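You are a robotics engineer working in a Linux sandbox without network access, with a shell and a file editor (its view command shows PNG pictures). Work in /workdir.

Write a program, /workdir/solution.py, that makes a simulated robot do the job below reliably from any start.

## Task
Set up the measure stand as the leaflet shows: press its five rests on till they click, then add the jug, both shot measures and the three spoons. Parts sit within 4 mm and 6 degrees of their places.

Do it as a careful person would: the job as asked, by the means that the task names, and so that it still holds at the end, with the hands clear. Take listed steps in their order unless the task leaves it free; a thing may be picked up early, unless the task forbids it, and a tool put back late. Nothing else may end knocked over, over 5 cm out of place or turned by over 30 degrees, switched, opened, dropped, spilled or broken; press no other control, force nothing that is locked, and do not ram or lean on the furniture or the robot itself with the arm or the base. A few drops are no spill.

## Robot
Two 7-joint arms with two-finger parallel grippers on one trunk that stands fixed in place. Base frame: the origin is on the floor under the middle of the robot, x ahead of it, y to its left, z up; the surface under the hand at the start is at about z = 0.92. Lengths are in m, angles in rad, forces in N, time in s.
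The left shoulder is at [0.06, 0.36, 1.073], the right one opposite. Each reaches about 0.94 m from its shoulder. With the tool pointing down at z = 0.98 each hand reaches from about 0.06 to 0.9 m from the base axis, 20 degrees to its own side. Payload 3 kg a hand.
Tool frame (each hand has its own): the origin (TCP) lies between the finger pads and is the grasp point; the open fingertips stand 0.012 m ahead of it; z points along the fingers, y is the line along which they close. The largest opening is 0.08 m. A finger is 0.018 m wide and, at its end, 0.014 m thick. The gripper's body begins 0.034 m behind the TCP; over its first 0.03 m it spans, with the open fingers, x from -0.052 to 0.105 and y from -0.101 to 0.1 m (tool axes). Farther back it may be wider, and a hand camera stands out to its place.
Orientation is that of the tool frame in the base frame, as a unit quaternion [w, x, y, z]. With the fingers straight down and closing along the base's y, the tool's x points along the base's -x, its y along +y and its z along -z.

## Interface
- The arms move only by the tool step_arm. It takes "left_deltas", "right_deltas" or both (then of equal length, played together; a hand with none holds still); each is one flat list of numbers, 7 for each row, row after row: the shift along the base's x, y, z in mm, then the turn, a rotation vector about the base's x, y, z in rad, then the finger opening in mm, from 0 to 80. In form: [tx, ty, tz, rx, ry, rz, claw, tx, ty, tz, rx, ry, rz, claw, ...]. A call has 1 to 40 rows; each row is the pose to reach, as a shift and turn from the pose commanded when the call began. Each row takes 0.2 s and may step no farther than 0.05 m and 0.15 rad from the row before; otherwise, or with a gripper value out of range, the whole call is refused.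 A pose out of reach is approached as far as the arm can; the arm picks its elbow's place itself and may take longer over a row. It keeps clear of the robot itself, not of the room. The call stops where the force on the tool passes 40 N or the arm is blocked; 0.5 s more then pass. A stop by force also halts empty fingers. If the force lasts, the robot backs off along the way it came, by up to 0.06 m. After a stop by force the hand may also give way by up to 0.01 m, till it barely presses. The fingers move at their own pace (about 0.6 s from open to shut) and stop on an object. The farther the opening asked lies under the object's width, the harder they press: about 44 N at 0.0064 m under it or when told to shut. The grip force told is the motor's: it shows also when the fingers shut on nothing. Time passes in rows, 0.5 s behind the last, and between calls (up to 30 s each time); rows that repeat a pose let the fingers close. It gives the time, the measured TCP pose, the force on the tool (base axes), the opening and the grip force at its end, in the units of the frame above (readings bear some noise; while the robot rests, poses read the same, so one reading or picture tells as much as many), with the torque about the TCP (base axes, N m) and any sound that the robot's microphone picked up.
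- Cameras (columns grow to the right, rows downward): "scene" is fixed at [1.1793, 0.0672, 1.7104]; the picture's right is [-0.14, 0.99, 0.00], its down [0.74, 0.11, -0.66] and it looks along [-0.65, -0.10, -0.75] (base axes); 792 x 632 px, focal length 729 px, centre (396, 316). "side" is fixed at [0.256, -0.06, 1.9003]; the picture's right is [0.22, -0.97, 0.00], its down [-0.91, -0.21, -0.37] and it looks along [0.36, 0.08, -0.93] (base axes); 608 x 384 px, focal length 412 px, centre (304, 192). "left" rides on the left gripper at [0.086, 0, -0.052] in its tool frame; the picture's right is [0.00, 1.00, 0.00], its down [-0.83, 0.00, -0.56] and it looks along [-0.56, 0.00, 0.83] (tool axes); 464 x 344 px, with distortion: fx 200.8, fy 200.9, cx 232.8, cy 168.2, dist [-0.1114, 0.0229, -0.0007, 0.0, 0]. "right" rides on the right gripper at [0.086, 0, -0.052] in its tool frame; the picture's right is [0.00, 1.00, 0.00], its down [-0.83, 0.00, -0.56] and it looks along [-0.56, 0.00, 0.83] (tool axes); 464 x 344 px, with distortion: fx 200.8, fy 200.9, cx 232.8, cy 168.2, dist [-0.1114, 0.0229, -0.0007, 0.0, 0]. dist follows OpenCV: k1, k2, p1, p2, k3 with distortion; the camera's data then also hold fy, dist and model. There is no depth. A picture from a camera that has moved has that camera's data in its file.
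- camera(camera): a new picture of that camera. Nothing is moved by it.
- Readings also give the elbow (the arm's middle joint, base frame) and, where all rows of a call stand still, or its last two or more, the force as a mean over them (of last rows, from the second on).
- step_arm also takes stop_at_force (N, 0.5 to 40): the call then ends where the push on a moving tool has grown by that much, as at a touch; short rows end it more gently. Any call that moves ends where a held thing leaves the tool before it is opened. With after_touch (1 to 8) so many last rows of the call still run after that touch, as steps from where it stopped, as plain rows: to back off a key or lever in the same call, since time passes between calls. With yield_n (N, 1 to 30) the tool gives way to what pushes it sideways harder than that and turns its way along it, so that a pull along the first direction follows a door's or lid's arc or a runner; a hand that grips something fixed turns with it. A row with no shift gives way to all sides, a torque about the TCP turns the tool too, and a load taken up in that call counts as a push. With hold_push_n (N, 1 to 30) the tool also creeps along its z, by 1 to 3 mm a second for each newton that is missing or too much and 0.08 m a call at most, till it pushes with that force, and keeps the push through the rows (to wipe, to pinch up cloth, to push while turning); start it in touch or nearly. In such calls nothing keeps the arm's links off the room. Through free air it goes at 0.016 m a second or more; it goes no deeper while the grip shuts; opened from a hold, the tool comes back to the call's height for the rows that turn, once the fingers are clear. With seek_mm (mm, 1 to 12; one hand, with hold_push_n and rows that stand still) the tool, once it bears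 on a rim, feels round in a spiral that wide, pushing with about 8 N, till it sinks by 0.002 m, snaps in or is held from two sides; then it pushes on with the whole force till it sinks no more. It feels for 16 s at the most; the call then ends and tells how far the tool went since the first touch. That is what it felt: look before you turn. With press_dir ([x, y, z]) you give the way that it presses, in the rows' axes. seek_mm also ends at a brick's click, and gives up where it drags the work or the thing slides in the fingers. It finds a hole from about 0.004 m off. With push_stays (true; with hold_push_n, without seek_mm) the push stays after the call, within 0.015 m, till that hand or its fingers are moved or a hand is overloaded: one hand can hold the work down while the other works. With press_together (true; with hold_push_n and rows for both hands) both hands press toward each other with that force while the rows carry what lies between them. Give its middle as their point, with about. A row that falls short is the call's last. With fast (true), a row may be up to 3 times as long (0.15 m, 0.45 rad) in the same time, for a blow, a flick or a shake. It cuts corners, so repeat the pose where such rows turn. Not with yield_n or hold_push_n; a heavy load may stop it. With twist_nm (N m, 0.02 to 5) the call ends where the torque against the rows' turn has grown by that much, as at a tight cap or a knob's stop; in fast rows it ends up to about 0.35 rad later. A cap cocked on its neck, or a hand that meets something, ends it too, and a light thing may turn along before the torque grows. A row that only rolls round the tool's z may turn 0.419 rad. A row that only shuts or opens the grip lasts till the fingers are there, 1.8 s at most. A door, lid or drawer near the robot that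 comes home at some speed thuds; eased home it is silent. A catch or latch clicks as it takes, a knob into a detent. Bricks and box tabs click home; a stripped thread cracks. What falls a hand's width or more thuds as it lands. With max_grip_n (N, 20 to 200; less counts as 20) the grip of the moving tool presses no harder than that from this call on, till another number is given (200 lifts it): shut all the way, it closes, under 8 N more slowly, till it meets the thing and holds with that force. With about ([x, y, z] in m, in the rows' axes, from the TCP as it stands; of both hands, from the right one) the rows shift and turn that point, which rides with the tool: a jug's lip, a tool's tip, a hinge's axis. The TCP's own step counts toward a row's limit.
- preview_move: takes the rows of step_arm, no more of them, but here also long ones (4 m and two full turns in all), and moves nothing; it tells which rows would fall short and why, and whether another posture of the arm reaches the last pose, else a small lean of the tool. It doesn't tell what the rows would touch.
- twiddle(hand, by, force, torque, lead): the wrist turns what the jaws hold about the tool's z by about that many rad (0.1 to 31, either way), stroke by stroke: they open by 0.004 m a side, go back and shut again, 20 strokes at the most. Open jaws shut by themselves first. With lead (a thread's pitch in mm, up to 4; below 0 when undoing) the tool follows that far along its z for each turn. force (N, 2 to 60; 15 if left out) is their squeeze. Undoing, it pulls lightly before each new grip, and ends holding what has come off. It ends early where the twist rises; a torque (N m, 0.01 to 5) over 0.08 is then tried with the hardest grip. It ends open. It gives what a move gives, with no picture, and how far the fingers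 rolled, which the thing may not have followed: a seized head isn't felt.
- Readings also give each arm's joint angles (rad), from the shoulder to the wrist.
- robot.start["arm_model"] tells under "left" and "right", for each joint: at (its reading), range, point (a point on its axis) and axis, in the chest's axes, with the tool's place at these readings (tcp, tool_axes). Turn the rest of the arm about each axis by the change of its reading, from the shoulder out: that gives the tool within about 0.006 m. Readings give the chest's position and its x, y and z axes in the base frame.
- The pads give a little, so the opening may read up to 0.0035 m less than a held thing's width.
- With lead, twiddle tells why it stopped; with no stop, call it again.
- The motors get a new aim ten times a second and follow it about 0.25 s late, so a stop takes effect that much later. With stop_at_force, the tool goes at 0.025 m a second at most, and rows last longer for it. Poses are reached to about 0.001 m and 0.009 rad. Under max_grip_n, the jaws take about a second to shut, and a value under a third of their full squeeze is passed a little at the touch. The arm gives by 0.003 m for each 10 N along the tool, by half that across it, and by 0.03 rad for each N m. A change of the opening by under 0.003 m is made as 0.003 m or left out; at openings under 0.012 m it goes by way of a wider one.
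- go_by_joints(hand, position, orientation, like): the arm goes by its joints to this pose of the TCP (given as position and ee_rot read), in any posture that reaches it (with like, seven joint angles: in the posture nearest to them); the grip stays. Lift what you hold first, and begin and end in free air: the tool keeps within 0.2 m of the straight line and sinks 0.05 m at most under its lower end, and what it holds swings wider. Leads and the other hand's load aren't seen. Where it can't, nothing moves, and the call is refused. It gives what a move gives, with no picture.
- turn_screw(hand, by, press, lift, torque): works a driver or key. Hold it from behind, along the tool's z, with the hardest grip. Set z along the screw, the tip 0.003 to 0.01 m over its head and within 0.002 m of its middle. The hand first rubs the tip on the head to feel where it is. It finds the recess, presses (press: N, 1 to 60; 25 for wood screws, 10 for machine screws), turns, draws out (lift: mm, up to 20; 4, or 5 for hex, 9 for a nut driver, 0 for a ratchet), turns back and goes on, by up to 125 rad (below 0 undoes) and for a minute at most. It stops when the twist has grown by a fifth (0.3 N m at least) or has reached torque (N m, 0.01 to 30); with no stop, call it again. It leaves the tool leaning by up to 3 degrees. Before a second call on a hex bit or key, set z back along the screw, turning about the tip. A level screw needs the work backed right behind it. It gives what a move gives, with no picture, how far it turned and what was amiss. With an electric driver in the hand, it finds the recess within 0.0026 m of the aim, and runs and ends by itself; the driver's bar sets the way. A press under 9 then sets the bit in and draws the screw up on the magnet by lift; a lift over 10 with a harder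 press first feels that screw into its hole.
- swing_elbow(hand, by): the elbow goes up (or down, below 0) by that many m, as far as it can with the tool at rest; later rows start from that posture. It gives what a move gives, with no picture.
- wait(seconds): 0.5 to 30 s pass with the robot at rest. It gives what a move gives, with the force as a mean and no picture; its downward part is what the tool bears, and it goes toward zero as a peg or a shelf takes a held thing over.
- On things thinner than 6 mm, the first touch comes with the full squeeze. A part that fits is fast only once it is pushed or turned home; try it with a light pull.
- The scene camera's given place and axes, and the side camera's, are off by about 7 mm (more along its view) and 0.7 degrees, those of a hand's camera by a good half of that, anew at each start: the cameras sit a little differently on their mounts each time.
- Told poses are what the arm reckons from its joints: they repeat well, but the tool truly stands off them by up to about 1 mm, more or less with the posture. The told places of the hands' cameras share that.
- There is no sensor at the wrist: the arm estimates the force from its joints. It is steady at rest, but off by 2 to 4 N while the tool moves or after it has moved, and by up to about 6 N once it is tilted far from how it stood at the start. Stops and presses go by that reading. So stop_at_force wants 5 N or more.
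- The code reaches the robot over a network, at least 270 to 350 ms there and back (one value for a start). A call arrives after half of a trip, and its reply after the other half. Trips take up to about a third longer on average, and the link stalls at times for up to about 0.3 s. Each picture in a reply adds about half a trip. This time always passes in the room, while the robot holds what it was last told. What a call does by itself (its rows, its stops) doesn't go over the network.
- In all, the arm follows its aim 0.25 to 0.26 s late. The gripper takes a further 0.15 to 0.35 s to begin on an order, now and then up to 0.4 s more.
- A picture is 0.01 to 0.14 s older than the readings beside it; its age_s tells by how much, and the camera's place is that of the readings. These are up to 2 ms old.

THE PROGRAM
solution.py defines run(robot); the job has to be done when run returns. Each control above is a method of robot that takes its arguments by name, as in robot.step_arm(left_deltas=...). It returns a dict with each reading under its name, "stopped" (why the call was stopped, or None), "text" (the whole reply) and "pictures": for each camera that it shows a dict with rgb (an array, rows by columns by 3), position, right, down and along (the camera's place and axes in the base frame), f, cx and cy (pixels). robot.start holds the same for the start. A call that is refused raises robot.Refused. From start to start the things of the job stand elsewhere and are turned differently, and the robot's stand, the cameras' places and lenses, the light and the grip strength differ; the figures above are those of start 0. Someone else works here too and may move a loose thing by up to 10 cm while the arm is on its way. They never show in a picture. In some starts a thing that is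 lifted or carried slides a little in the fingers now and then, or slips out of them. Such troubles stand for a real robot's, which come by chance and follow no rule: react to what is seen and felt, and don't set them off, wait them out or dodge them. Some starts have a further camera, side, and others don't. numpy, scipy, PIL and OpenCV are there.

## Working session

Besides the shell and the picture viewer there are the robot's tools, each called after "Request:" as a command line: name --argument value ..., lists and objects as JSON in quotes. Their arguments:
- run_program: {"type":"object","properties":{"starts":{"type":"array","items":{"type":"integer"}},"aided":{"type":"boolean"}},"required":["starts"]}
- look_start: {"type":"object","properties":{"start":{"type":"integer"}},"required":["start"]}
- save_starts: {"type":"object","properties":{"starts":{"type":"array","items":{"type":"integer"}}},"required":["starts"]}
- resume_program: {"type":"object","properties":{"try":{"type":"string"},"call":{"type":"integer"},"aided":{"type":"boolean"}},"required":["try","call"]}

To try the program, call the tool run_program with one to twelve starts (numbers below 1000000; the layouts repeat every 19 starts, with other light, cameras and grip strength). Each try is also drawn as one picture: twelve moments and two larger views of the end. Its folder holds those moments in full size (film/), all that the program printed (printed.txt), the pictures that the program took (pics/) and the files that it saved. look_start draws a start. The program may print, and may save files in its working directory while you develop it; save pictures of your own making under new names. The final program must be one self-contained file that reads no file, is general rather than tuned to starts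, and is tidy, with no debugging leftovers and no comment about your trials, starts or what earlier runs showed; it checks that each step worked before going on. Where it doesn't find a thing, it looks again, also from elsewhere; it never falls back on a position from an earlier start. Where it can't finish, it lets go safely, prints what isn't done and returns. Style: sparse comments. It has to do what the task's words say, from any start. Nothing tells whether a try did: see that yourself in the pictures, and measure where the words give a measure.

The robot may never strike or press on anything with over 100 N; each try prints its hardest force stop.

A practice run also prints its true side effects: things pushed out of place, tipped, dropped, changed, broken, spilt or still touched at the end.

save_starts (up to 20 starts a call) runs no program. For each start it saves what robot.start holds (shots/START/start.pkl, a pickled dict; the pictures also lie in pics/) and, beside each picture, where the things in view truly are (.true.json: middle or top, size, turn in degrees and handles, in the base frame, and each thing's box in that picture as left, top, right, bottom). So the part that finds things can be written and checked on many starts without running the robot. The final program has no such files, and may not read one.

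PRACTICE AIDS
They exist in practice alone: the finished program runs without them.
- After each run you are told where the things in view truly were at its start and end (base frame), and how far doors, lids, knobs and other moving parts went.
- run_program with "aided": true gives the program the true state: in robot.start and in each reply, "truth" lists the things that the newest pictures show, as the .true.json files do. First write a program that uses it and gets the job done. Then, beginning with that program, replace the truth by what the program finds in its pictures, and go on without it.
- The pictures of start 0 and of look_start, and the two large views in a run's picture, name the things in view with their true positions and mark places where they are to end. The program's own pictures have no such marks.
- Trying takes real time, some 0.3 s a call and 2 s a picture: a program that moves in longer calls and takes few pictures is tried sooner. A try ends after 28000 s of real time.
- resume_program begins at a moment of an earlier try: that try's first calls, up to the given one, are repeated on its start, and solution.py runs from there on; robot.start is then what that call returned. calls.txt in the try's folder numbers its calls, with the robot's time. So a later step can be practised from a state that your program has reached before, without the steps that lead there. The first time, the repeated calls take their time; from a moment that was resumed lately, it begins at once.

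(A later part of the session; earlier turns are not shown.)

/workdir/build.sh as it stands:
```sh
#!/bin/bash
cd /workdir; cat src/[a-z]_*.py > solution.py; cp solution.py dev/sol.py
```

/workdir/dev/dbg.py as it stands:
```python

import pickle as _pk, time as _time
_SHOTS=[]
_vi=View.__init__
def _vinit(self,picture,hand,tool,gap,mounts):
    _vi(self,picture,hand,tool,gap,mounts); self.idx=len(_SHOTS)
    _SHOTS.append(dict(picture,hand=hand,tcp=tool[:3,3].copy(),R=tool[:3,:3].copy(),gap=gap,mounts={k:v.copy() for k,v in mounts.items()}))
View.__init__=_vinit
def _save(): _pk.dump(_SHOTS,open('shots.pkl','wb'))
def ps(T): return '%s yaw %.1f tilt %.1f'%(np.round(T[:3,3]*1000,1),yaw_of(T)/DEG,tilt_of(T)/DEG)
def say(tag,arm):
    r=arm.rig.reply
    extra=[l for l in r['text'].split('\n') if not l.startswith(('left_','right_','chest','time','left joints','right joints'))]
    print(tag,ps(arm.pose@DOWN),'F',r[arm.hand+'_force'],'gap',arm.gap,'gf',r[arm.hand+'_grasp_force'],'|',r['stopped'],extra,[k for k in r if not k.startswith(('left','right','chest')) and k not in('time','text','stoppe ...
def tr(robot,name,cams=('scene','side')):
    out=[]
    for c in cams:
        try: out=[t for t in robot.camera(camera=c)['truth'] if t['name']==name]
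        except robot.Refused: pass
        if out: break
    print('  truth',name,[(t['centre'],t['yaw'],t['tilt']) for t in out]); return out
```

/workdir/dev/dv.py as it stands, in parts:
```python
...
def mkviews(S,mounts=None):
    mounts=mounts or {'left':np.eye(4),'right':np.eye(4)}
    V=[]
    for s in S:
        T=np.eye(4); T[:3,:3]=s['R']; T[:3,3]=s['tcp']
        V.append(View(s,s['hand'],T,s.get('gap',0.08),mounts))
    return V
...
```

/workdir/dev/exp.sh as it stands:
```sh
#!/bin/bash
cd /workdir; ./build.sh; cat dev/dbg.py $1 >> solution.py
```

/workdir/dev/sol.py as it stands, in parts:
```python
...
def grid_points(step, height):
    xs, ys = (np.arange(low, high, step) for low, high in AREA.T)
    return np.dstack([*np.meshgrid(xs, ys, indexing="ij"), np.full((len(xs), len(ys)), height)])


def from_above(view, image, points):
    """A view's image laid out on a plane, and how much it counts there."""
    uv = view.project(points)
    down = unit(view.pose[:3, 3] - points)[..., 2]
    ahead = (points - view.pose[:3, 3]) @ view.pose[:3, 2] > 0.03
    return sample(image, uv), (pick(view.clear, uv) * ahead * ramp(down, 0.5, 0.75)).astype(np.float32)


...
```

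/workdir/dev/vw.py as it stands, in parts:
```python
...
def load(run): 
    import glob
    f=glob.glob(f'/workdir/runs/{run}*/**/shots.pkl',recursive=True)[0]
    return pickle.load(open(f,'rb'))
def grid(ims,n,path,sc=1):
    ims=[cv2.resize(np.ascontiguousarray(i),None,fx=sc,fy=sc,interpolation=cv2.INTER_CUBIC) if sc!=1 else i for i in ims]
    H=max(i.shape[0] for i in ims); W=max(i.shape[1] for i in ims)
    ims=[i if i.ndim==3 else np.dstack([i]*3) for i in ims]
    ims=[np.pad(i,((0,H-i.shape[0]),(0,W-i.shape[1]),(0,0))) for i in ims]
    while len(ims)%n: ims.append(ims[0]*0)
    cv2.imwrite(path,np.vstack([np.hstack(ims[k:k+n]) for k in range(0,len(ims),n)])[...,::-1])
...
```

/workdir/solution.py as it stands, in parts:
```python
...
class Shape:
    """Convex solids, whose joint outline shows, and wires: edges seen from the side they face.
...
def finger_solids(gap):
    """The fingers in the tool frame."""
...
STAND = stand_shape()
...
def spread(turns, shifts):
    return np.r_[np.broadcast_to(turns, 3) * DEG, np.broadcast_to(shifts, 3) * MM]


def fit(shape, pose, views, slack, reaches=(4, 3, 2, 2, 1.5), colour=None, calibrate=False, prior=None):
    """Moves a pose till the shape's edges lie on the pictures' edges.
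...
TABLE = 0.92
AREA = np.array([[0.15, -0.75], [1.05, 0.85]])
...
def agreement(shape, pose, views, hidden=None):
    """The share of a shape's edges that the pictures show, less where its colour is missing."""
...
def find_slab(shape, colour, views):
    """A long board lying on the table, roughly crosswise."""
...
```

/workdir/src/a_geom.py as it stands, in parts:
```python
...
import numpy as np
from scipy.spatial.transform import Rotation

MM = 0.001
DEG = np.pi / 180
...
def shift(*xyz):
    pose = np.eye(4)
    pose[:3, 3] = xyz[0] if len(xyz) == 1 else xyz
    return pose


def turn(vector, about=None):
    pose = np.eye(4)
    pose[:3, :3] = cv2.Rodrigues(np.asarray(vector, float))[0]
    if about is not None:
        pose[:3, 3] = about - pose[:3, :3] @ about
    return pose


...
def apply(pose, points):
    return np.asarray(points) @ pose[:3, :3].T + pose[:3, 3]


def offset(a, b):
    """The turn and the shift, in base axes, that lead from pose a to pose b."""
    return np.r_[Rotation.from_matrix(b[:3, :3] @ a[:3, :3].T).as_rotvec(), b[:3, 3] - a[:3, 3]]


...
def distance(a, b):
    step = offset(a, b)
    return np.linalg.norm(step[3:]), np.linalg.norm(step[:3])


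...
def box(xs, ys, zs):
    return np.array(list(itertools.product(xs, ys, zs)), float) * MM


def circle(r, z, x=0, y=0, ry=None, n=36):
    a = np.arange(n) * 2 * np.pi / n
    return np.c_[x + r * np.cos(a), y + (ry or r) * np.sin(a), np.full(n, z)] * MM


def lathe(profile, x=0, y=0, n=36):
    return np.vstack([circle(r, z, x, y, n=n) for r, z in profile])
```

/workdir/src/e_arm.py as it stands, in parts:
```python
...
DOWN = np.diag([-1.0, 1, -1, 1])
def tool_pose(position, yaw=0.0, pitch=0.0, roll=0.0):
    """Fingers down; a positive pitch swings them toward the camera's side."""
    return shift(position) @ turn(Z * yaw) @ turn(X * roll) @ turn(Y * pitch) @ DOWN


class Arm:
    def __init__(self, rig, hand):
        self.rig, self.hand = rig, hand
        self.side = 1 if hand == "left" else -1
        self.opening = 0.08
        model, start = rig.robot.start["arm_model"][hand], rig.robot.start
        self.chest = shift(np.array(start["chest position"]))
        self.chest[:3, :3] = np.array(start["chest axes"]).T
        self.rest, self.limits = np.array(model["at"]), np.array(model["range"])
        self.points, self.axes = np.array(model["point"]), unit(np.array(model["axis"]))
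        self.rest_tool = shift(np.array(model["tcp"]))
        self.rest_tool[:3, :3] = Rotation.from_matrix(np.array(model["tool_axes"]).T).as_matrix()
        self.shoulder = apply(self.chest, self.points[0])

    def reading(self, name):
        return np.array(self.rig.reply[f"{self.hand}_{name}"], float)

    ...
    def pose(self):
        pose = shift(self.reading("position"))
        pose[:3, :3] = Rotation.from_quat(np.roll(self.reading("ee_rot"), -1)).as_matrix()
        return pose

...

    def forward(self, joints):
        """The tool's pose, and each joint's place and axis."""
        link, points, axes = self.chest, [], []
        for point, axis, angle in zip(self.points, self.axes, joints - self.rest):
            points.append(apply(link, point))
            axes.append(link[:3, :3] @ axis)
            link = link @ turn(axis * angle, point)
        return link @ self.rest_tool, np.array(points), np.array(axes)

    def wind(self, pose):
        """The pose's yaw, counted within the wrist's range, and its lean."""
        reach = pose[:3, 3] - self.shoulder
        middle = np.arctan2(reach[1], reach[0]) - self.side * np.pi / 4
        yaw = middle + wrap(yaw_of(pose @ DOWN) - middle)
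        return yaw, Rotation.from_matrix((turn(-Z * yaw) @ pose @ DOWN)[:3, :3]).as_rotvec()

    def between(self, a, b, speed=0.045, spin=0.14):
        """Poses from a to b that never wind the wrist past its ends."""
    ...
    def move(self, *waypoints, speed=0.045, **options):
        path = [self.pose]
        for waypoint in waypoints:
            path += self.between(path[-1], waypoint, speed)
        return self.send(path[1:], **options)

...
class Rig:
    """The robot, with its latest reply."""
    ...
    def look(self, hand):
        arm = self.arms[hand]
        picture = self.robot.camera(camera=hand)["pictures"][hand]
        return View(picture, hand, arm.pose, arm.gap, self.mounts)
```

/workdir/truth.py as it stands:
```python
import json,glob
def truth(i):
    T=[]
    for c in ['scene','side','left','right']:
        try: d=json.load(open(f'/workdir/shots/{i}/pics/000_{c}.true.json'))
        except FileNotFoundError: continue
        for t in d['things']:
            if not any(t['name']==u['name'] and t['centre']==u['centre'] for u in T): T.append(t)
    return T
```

View /workdir/v/a.png

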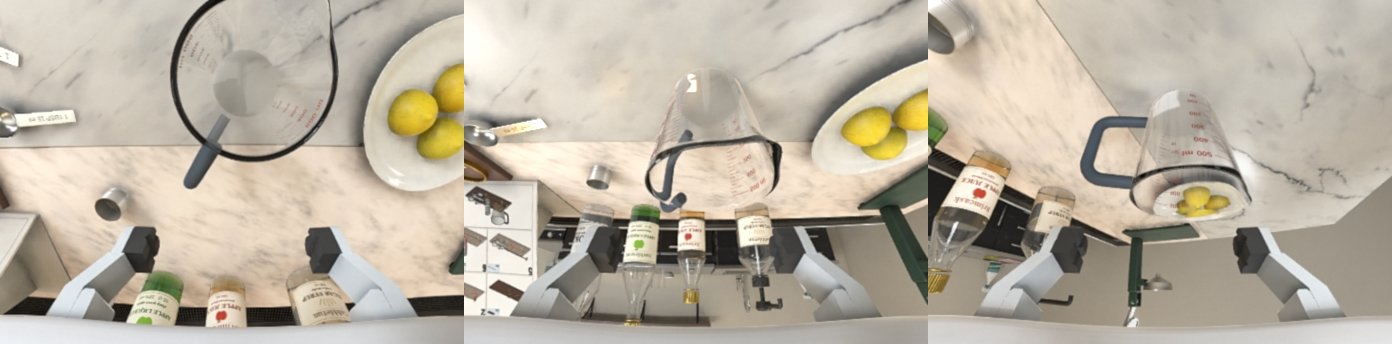

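```bash
cd /workdir && python3 -c "
from truth import truth
import numpy as np, collections
D=collections.defaultdict(list)
for i in range(19):
    T=truth(i); S=[t for t in T if t['name'].startswith('walnut')][0]['centre']
    for t in T:
        if any(k in t['name'] for k in ('measur','spoon','rest','board')) and 'leaf' not in t['name']: continue
        D[t['name']].append([(t['centre'][0]-S[0])*1000,(t['centre'][1]-S[1])*1000,(t['foot_top_z'][1]-.92)*1000,t['yaw'],t['size'][0]*1000,t['size'][1]*1000])
for k,v in D.items():
    v=np.array(v); print(k,len(v),v.min(0).round(),v.max(0).round())
"
```

```text
ice tongs 14 [-128. -417.   22.  -87.  184.   31.] [-128. -417.   22.  -87.  184.   31.]
cocktail strainer 14 [   8. -291.   14.  -82.  166.  110.] [   8. -290.   14.  -82.  166.  110.]
shaker lid 7 [ 199. -317.  178.  -90.   93.   91.] [ 199. -317.  178.  -90.   93.   91.]
vodka bottle cap 11 [226. 273. 286. -82.  31.  31.] [226. 273. 286. -82.  31.  31.]
apple liqueur bottle cap 7 [220. 393. 251. -94.  31.  31.] [220. 393. 251. -94.  31.  31.]
vodka bottle 4 [226. 273. 283. -82.  74.  74.] [226. 273. 283. -82.  74.  74.]
apple liqueur bottle 1 [220. 393. 248. -94.  68.  68.] [220. 393. 248. -94.  68.  68.]
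```

Request:
save_starts --starts '[20,23,24,30,33,34]'

```text
shots/20: start.pkl, pics/000_scene.true.json, pics/000_right.true.json, pics/000_left.true.json, pics/000_side.true.json
shots/23: start.pkl, pics/000_scene.true.json, pics/000_right.true.json, pics/000_left.true.json, pics/000_side.true.json
shots/24: start.pkl, pics/000_scene.true.json, pics/000_right.true.json, pics/000_left.true.json, pics/000_side.true.json
shots/30: start.pkl, pics/000_scene.true.json, pics/000_right.true.json, pics/000_left.true.json, pics/000_side.true.json
shots/33: start.pkl, pics/000_scene.true.json, pics/000_right.true.json, pics/000_left.true.json, pics/000_side.true.json
shots/34: start.pkl, pics/000_scene.true.json, pics/000_right.true.json, pics/000_left.true.json, pics/000_side.true.json
```

```bash
cd /workdir && cat > dev/lay.py <<'E'
import sys; sys.path.insert(0,'/workdir')
from truth import truth
short={'walnut measure stand':'S','measuring jug':'jug','double shot measure':'dbl','single shot measure':'sgl','measuring tablespoon':'tb','measuring teaspoon':'ts','bar spoon':'bar','brass fork rest':'F','large spoon cup':'LC','small spoon cup':'SC','notched handle rest':'HR','narrow parts board':'B'}
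for i in map(int,sys.argv[1:]):
    T=truth(i); S=[t for t in T if t['name'].startswith('walnut')][0]['centre']
    print(i,i%19,S[:2])
    for grp in (('F','LC','SC','HR','B'),('jug','dbl','sgl','tb','ts','bar')):
        print('    ',' '.join('%s(%d,%d,%d y%d t%d)'%(short[t['name']],(t['centre'][0]-S[0])*1000,(t['centre'][1]-S[1])*1000,(t['centre'][2]-.92)*1000,t['yaw'],t['tilt']) for t in T if short.get(t['name']) in grp))
E
python3 dev/lay.py 20 23 24 30 33 34
```

```text
20 1 [0.636, 0.002]
     F(-215,27,8 y-174 t90) F(-166,-6,16 y-179 t90) LC(-192,-67,17 y-65 t0) SC(-198,-182,18 y40 t0) HR(-151,-290,13 y-82 t111) B(-174,-127,6 y-90 t0)
     jug(-75,512,53 y148 t0) dbl(-174,90,37 y-78 t0) sgl(51,349,13 y21 t0) tb(-64,264,5 y-89 t12) ts(-151,220,3 y-114 t9) bar(-94,-39,12 y-88 t0)
23 4 [0.736, -0.048]
     F(-170,-10,16 y163 t90) F(-211,-197,8 y179 t90) LC(-186,-66,17 y144 t0) SC(-173,-152,18 y-90 t0) HR(-169,-244,15 y-72 t90) B(-173,-127,6 y-90 t0)
     jug(-52,433,53 y-139 t0) dbl(-160,105,37 y-83 t0) sgl(60,257,13 y126 t0) tb(-73,266,5 y-90 t12) ts(-175,195,3 y-117 t9) bar(-99,-10,12 y-89 t0)
24 5 [0.636, 0.002]
     F(-174,8,26 y-90 t0) F(-138,-196,8 y-2 t90) LC(-195,-78,17 y-73 t0) SC(-174,-152,18 y-90 t0) HR(-211,-264,12 y-174 t72) B(-174,-127,6 y-90 t0)
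     jug(-87,470,53 y176 t0) dbl(-180,122,37 y-116 t0) sgl(134,311,13 y115 t0) tb(0,259,5 y-101 t12) ts(-155,258,3 y-92 t9) bar(-92,-30,12 y-89 t0)
30 11 [0.736, -0.098]
     F(-205,-204,8 y135 t90) F(-206,-27,8 y-170 t90) LC(-170,-94,17 y-90 t0) SC(-170,-154,18 y-90 t0) HR(-169,-234,24 y0 t0) B(-170,-129,6 y-90 t0)
     jug(24,524,53 y-18 t0) dbl(-170,102,37 y-101 t0) sgl(98,349,13 y31 t0) tb(23,227,5 y-74 t12) ts(-59,274,3 y-95 t9) bar(-100,3,12 y-95 t0)
33 14 [0.636, 0.052]
     F(-126,45,8 y-151 t90) F(-232,87,8 y0 t90) LC(-140,-192,15 y-19 t17) SC(-206,-196,16 y99 t25) HR(-177,-297,11 y-88 t75) B(-174,-127,6 y-90 t0)
     jug(-110,500,53 y35 t0) dbl(-167,97,37 y-77 t0) sgl(136,261,13 y-88 t0) tb(27,281,5 y-50 t12) ts(-114,267,3 y-114 t9) bar(-95,-12,12 y-95 t0)
34 15 [0.686, -0.098]
     F(-174,8,26 y-90 t0) F(-174,-37,26 y-90 t0) LC(-188,-230,17 y-79 t0) SC(-174,-152,18 y-90 t0) HR(-205,-285,13 y-151 t69) B(-174,-127,6 y-90 t0)
     jug(65,387,53 y3 t0) dbl(-181,114,37 y-119 t0) sgl(21,268,13 y-127 t0) tb(-41,235,5 y-91 t12) ts(-104,263,3 y-85 t9) bar(-93,-25,12 y-93 t0)
```

```bash
cd /workdir && python3 - <<'E'
import re
p='src/e_arm.py'; s=open(p).read()
a=s.index("        model, start = rig.robot.start"); b=s.index("    def reading(self, name):")
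s=s[:a]+'''        start = rig.robot.start
        self.shoulder = start["chest position"] + start["arm_model"][hand]["point"][0] @ np.array(start["chest axes"])

'''+s[b:]
a=s.index("    def forward(self, joints):"); b=s.index("    def wind(self, pose):")
s=s[:a]+'''    def stretch(self, poses):
        """How far the arm is stretched at these tool poses: 0 is folded, 1 is straight."""
        along = poses[..., :3, 2]
        wrist = poses[..., :3, 3] - 0.207 * along - self.shoulder
        axial = (wrist * along).sum(-1)
        radial = np.linalg.norm(wrist - axial[..., None] * along, axis=-1) - 0.088
        return (np.hypot(axial, radial) - 0.22) / (0.719 - 0.22)

    def reaches(self, poses):
        return np.abs(self.stretch(poses) - 0.53) < 0.45

'''+s[b:]
open(p,'w').write(s)
E
cat > src/f_space.py <<'E'
# ---------------------------------------------------------------- free space

CELL = 2 * MM
LEAFLET = np.array([(x, y, z) for x, z in ((79, 0), (215, 266)) for y in (-212, 212)]) * MM
# The bar's other things, in the stand's frame: bottles and shaker behind, tools and fruit at the sides.
SURROUNDINGS = (box((184, 400), (-900, 900), (300,)), box((148, 200), (-900, -212), (200,)),
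                box((-60, 150), (-900, -203), (16,)), box((-152, 0), (-900, -323), (24,)),
                box((-250, 200), (610, 900), (80,)))


def skin(solid, spacing):
    """Points all over a convex solid."""
    points = []
    for a, b, c in solid[ConvexHull(solid, qhull_options="QJ").simplices]:
        n = int(np.linalg.norm([b - a, c - b, a - c], axis=1).max() / spacing) + 1
        i, j = np.triu_indices(n + 1)
        points.append(a + (np.outer(i, b - a) + np.outer(j - i, c - a)) / n)
    points = np.vstack([solid, *points])
    first = np.unique(np.round(points / spacing).astype(int), axis=0, return_index=True)[1]
    return np.vstack([solid, points[first]])


CAMERA = apply(shift(0.086, 0, -0.052) @ turn(-Y * 34 * DEG), box((-13, 13), (-13, 13), (0, -26)))
BODY = np.vstack([skin(solid, 0.011) for solid in (
    box((-32, 32), (-102, 102), (-35, -100)), box((-52, -32), (-18, 18), (-45.5, -100)),
    CAMERA, box((32, 108), (-13, 13), (-75, -125)))]
    + [skin(lathe([(45, -100), (62, -150), (75, -270)], n=16), 0.025)])
FINGER = np.vstack([skin(solid, 0.004) for solid in finger_solids(0)[:3]])


def finger_points(gap):
    finger = FINGER + Y * gap / 2
    return np.vstack([finger, finger * [1, -1, 1]])


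class Space:
    """A height map of what stands on the table."""

    def __init__(self, anchor, solids):
        heights = np.zeros(np.round(np.diff(AREA, axis=0)[0] / CELL).astype(int), np.float32)
        slope = [np.vstack([LEAFLET[:2] + k * (LEAFLET[2] - LEAFLET[0]), LEAFLET[:2] + (k + 0.02) * (LEAFLET[2] - LEAFLET[0])])
                 for k in np.arange(0, 1, 0.02)]
        solids = [apply(anchor, s) for s in (*slope, *SURROUNDINGS)] + list(solids)
        for solid in sorted(solids, key=lambda s: s[:, 2].max()):
            hull = cv2.convexHull(((solid[:, :2] - AREA[0]) / CELL)[:, ::-1].astype(np.float32))
            cv2.fillConvexPoly(heights, np.round(hull * 8).astype(np.int32), float(solid[:, 2].max() - TABLE), shift=3)
        self.grown = {0: heights}

    def room(self, points, margin):
        """How far the lowest of these points is over what lies within the margin (in cells) of it."""
        if margin not in self.grown:
            reach = np.arange(-margin, margin + 1)
            disc = np.hypot(*np.meshgrid(reach, reach)) <= margin + 0.3
            self.grown[margin] = cv2.dilate(self.grown[0], disc.astype(np.uint8))
        heights = self.grown[margin]
        i, j = (np.clip(((points[..., k] - AREA[0, k]) / CELL + 0.5).astype(np.int32), 0, heights.shape[k] - 1)
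                for k in (0, 1))
        return (points[..., 2] - TABLE - heights[i, j]).min(-1)

    def room_at(self, poses, points, margin):
        poses = np.asarray(poses, np.float32)
        return self.room(points.astype(np.float32) @ poses[..., :3, :3].swapaxes(-1, -2) + poses[..., None, :3, 3], margin)

    def safe_height(self, poses, gap, load=()):
        """The least height of the TCP at which the hand and its load pass freely at these poses."""
        poses = np.asarray(poses)
        room = np.minimum(self.room_at(poses, BODY, 7) - 0.018, self.room_at(poses, finger_points(gap), 5) - 0.012)
        if len(load):
            room = np.minimum(room, self.room_at(poses, load, 5) - 0.008)
        return (poses[..., 2, 3] - room).max()


def at_height(pose, height):
    return shift(0, 0, max(height - pose[2, 3], 0)) @ pose


E
sed -i 's/^from scipy.spatial.transform import Rotation/from scipy.spatial import ConvexHull\nfrom scipy.spatial.transform import Rotation/' src/a_geom.py
cat > /tmp/e3.py <<'E'
def travel(arm,space,goal):
    start=arm.pose
    h=space.safe_height([start]+arm.between(start,goal,0.015,0.08),arm.opening)
    way=[at_height(start,h),at_height(goal,h),goal]
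    r=arm.move(*way)
    e=distance(arm.pose,goal)
    if r['stopped'] or e[0]>0.004: print('SHORT',e,r['stopped'],ps(goal@DOWN))
def vantage(arm,space,point,sights,lean=0):
    d=point-arm.shoulder; az=np.arctan2(d[1],d[0])
    for yaw,pitch in ((0,lean),(0,0),(az,-0.2),(az,-0.4),(az,-0.6)):
        poses=[shift(point)@turn(Z*yaw)@turn(Y*pitch)@shift(np.array(s))@DOWN for s in sights]
        poses=[at_height(p,space.safe_height(p,0.08)) for p in poses]
        if arm.reaches(np.array(poses)).all(): return poses
CLOSE=((0.04,0.045,0.075),(0.04,-0.045,0.075),(-0.03,0,0.075))
def calibrate(rig,hand):
    a=rig.arms[hand]; s=a.side
    a.move(tool_pose([0.55,0.08*s,1.18],0,0.1)); V=[rig.look(hand)]
    S=find_slab(STAND,'walnut',V); print('stand',ps(S))
    c=apply(S,[-0.07,0.03*s,0.15])
    for d,yaw,pitch,roll in (((0,0,0),-1.3,0,0),((0,0,0),0,0,0),((0,0,0),1.3,0,0),((0.04,0.07*s,-0.04),0,-0.35,0),((0.04,-0.05*s,-0.03),0,0,0.3*-s)):
        a.move(tool_pose(c+d,yaw,pitch,roll)); V.append(rig.look(hand))
    sl=spread((0.05,0.05,3),(10,10,0.7)); pr=S.copy(); pr[2,3]=TABLE
    S=fit(Shape(STAND.solids),S,V,sl,(14,10,8,6,4,3),'dark',True,pr)
    S=fit(STAND,S,V,sl,(4,3,2,2,1.5,1.5),'dark',True,pr)
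    print(hand,ps(S),np.round(offset(np.eye(4),rig.mounts[hand])*1000,1),[float(round(agreement(STAND,S,[v]),2)) for v in V])
    for q in _SHOTS[-6:]: q['tag']='calib'; q['stand']=S
    return S
def run(robot):
    rig=Rig(robot)
    T=[t for t in robot.start['truth'] if any(k in t['name'] for k in ('measur','spoon','rest')) and 'stand' not in t['name']]
    T=list({(t['name'],tuple(t['centre'])):t for t in T}.values())
    solids=[np.array(t['centre'])*[1,1,0]+circle(max(t['size'][:2])*500 if 'bar' not in t['name'] else 20,t['foot_top_z'][1]*1000) for t in T]
    rig.arms['right'].move(tool_pose([0.35,-0.55,1.22]))
    for hand in ('left','right'):
        a=rig.arms[hand]; S=calibrate(rig,hand); space=Space(S,solids+[apply(S,STAND.solids[0]+Z*0.008)])
        ys=[y for y in np.arange(-0.29,0.56,0.14) if (S[1,3]+y>0.05)==(hand=='left')]
        pts=[(-0.19,y) for y in ys[::a.side]]+[(0.03,y) for y in ys[::-a.side]]
        for x,y in pts:
            P=vantage(a,space,apply(S,[x,y,0]),[(0.02,0,0.19)],0.15)
            if P is None: print('no vantage',x,y); continue
            travel(a,space,P[0]); rig.look(hand); _SHOTS[-1]['tag']='survey'
        for t in sorted(T,key=lambda t:t['centre'][1]):
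            c=np.array(t['centre'])
            if (c[1]>0.02)!=(hand=='left'): continue
            k=1.6 if 'jug' in t['name'] or 'bar' in t['name'] else 1.2 if 'double' in t['name'] else 1
            P=vantage(a,space,c,np.array(CLOSE)*k+[-0.086*(k-1),0,0.052*(k-1)])
            if P is None: print('no vantage',t['name']); continue
            for p in P: travel(a,space,p); rig.look(hand); _SHOTS[-1]['tag']=t['name']; _SHOTS[-1]['truth']=t
        if hand=='left': travel(a,space,tool_pose([0.35,0.55,1.22]))
    here=a.pose; rows=[]
    for p in (tool_pose([0.33,0,1.0],0,-0.5),tool_pose([0.33,0,0.96],0,1.2),tool_pose([0.33,0,0.96],1.57,1.2),tool_pose([0.95,0,0.96],1.57,0)):
        st=offset(here,p); rows+=[*(st[3:]/MM),*st[:3],80]
    r=robot.preview_move(right_deltas=[float(x) for x in rows]); print({k:v for k,v in r.items() if not k.startswith(('left_','right_','chest','truth'))})
    _save()
E
dev/exp.sh /tmp/e3.py && OMP_NUM_THREADS=1 python3 -c "
import time;t=time.time()
from solution import *
print(len(BODY),len(FINGER),time.time()-t);t=time.time()
s=Space(shift(0.7,0,.92),[]); print(time.time()-t); print(s.safe_height(tool_pose([0.7,0,0.95]),0.08)); print(time.time()-t)"
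```

```text
987 461 0.4439408779144287
0.0023865699768066406
0.9440000530332326
0.014596223831176758
```

Request:
run_program --starts '[23,33]' --aided true

```text
start 23: the program ran to its end; ended at 172 s after 121 calls; force stops 0; side effects: none; picture: runs/008_start23/film.png
truly, at the start (base frame, m): walnut measure stand middle [0.736, -0.048, 0.931], turned -90.0 degrees; measuring jug middle [0.683, 0.385, 0.974], turned -139.0 degrees; double shot measure middle [0.576, 0.057, 0.958], turned -83.0 degrees; single shot measure middle [0.796, 0.209, 0.933], turned 126.0 degrees; measuring tablespoon middle [0.662, 0.218, 0.925], turned -90.0 degrees; measuring teaspoon middle [0.56, 0.147, 0.923], turned -117.0 degrees; bar spoon middle [0.636, -0.059, 0.932], turned -89.0 degrees; brass fork rest middle [0.566, -0.059, 0.936], turned 163.0 degrees; brass fork rest middle [0.524, -0.245, 0.928], turned 179.0 degrees; large spoon cup middle [0.549, -0.114, 0.937], turned 144.0 degrees; small spoon cup middle [0.562, -0.2, 0.939], turned -90.0 degrees; notched handle rest middle [0.567, -0.292, 0.935], turned -72.0 degrees; narrow parts board middle [0.562, -0.175, 0.926], turned -90.0 degrees; ice tongs middle [0.608, -0.465, 0.931], turned -87.0 degrees; cocktail strainer middle [0.744, -0.338, 0.927], turned -82.0 degrees; vodka bottle cap middle [0.962, 0.225, 1.196], turned -82.0 degrees
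truly, at the end (base frame, m): walnut measure stand middle [0.736, -0.048, 0.931], turned -90.0 degrees; measuring jug middle [0.683, 0.385, 0.974], turned -139.0 degrees; double shot measure middle [0.576, 0.057, 0.958], turned -83.0 degrees; single shot measure middle [0.796, 0.209, 0.933], turned 126.0 degrees; measuring tablespoon middle [0.662, 0.218, 0.925], turned -90.0 degrees; measuring teaspoon middle [0.56, 0.147, 0.923], turned -117.0 degrees; bar spoon middle [0.636, -0.059, 0.932], turned -89.0 degrees; brass fork rest middle [0.566, -0.059, 0.936], turned 163.0 degrees; brass fork rest middle [0.524, -0.245, 0.928], turned 179.0 degrees; large spoon cup middle [0.549, -0.114, 0.937], turned 144.0 degrees; small spoon cup middle [0.562, -0.2, 0.939], turned -90.0 degrees; notched handle rest middle [0.567, -0.292, 0.935], turned -72.0 degrees; narrow parts board middle [0.562, -0.175, 0.926], turned -90.0 degrees; measure stand leaflet middle [0.912, -0.05, 1.053], turned -90.0 degrees; cocktail strainer middle [0.744, -0.338, 0.927], turned -82.0 degrees; ice tongs middle [0.608, -0.465, 0.931], turned -87.0 degrees
truly, parts that move: syrup pump slides from 0 (shut) to 20 (open) mm: -0 at the start, -0 to -0 on the way, -0 at the end
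stand [735.8 -48.7 919.3] yaw 0.5 tilt 0.0
left [735.9 -47.6 920.2] yaw 0.0 tilt 0.0 [-5.4  5.8  4.9 -0.   2.4 -1.1] [0.84, 0.84, 0.83, 0.81, 0.76, 0.83]
stand [734.5 -40.5 920. ] yaw 0.3 tilt 0.0
right [736.9 -48.4 919.3] yaw -0.0 tilt 0.0 [-8.4 -6.3  4.2  0.2  3.  -2.7] [0.72, 0.82, 0.72, 0.79, 0.65, 0.75]
{'stopped': None, 'text': 'right hand would fall short: row 4 (row 4: the arm is stretched; short by 0.236 m and 0.506 rad; no clear posture reaches the last pose from here)', 'right hand would fall short': 'row 4 (row 4: the arm is stretched; short by 0.236 m and 0.506 rad; no clear posture reaches the last pose from here)', 'pictures': {}}

start 33: the program ran to its end; ended at 168 s after 121 calls; force stops 0; side effects: none; picture: runs/008_start33/film.png
truly, at the start (base frame, m): walnut measure stand middle [0.636, 0.052, 0.931], turned -90.0 degrees; measuring jug middle [0.525, 0.552, 0.974], turned 35.0 degrees; double shot measure middle [0.468, 0.149, 0.958], turned -77.0 degrees; single shot measure middle [0.772, 0.313, 0.933], turned -88.0 degrees; measuring tablespoon middle [0.663, 0.333, 0.925], turned -50.0 degrees; measuring teaspoon middle [0.521, 0.319, 0.923], turned -114.0 degrees; bar spoon middle [0.54, 0.039, 0.932], turned -95.0 degrees; brass fork rest middle [0.51, 0.097, 0.928], turned -151.0 degrees; brass fork rest middle [0.403, 0.139, 0.928], turned 0.0 degrees; large spoon cup middle [0.496, -0.141, 0.935], turned -19.0 degrees; small spoon cup middle [0.43, -0.145, 0.936], turned 99.0 degrees; notched handle rest middle [0.459, -0.245, 0.931], turned -88.0 degrees; cocktail strainer middle [0.644, -0.239, 0.927], turned -82.0 degrees; narrow parts board middle [0.462, -0.075, 0.926], turned -90.0 degrees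; ice tongs middle [0.508, -0.365, 0.931], turned -87.0 degrees; shaker lid middle [0.835, -0.265, 1.07], turned -90.0 degrees
truly, at the end (base frame, m): walnut measure stand middle [0.636, 0.052, 0.931], turned -90.0 degrees; measuring jug middle [0.525, 0.552, 0.974], turned 35.0 degrees; double shot measure middle [0.468, 0.149, 0.958], turned -77.0 degrees; single shot measure middle [0.772, 0.313, 0.933], turned -88.0 degrees; measuring tablespoon middle [0.663, 0.333, 0.925], turned -50.0 degrees; measuring teaspoon middle [0.521, 0.319, 0.923], turned -114.0 degrees; bar spoon middle [0.54, 0.039, 0.932], turned -95.0 degrees; brass fork rest middle [0.51, 0.097, 0.928], turned -151.0 degrees; brass fork rest middle [0.403, 0.139, 0.928], turned 0.0 degrees; large spoon cup middle [0.496, -0.141, 0.935], turned -19.0 degrees; small spoon cup middle [0.43, -0.145, 0.936], turned 99.0 degrees; notched handle rest middle [0.459, -0.245, 0.931], turned -88.0 degrees; narrow parts board middle [0.462, -0.075, 0.926], turned -90.0 degrees; ice tongs middle [0.508, -0.365, 0.931], turned -87.0 degrees; cocktail strainer middle [0.644, -0.239, 0.927], turned -82.0 degrees; measure stand leaflet middle [0.812, 0.05, 1.053], turned -90.0 degrees
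truly, parts that move: syrup pump slides from 0 (shut) to 20 (open) mm: -0 at the start, -0 to -0 on the way, -0 at the end
stand [642.2  53.6 918.6] yaw 0.5 tilt 0.0
left [636.1  51.7 920. ] yaw 0.0 tilt 0.0 [ 2.   1.  -0.3 -2.6 -1.1 -0.3] [0.76, 0.76, 0.72, 0.72, 0.67, 0.73]
stand [638.1  52.7 919.5] yaw -0.1 tilt 0.0
right [637.8  51.9 918.6] yaw 0.1 tilt 0.0 [-10.    7.5  -4.9  -1.7  -0.3   1.1] [0.71, 0.72, 0.73, 0.68, 0.61, 0.67]
{'stopped': None, 'text': 'right hand would fall short: row 4 (row 4: the arm is stretched; short by 0.233 m and 0.506 rad; no clear posture reaches the last pose from here)', 'right hand would fall short': 'row 4 (row 4: the arm is stretched; short by 0.233 m and 0.506 rad; no clear posture reaches the last pose from here)', 'pictures': {}}
```

```bash
cd /workdir && export OMP_NUM_THREADS=1 && cat >> dev/dv.py <<'E'
import glob as _g
def loadrun(f):
    import pickle
    S=pickle.load(open(f,'rb')); mounts={k:v.copy() for k,v in S[-1]['mounts'].items()}
    V=mkviews(S,mounts)
    for v,s in zip(V,S): v.tag=s.get('tag'); v.truth=s.get('truth'); v.stand=s.get('stand')
    return V
def mosaic(V,h,step=0.0015):
    P=grid_points(step,TABLE+h); L=[from_above(v,v.rgb,P) for v in V]
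    im=sum(a*w[...,None] for a,w in L)/(sum(w for _,w in L)[...,None]+1e-3)
    return (np.clip(im*0.85,0,1)*255).astype('uint8')[::-1,::-1]
E
python3 - <<'E'
import sys; sys.path.insert(0,'dev')
from dv import *
V=loadrun('runs/008_start33/shots.pkl')
print([v.tag[:8] for v in V])
grid([mosaic([v for v in V if v.tag in('survey',)],0.015)],1,'v/a.png')
E
```

```text
['calib', 'calib', 'calib', 'calib', 'calib', 'calib', 'survey', 'survey', 'survey', 'survey', 'survey', 'survey', 'survey', 'survey', 'bar spoo', 'bar spoo', 'bar spoo', 'brass fo', 'brass fo', 'brass fo', 'brass fo', 'brass fo', 'brass fo', 'double s', 'double s', 'double s', 'single s', 'single s', 'single s', 'measurin', 'measurin', 'measurin', 'measurin', 'measurin', 'measurin', 'measurin', 'measurin', 'measurin', 'calib', 'calib', 'calib', 'calib', 'calib', 'calib', 'survey', 'survey', 'survey', 'survey', 'survey', 'survey', 'notched ', 'notched ', 'notched ', 'small sp', 'small sp', 'small sp', 'large sp', 'large sp', 'large sp']
```

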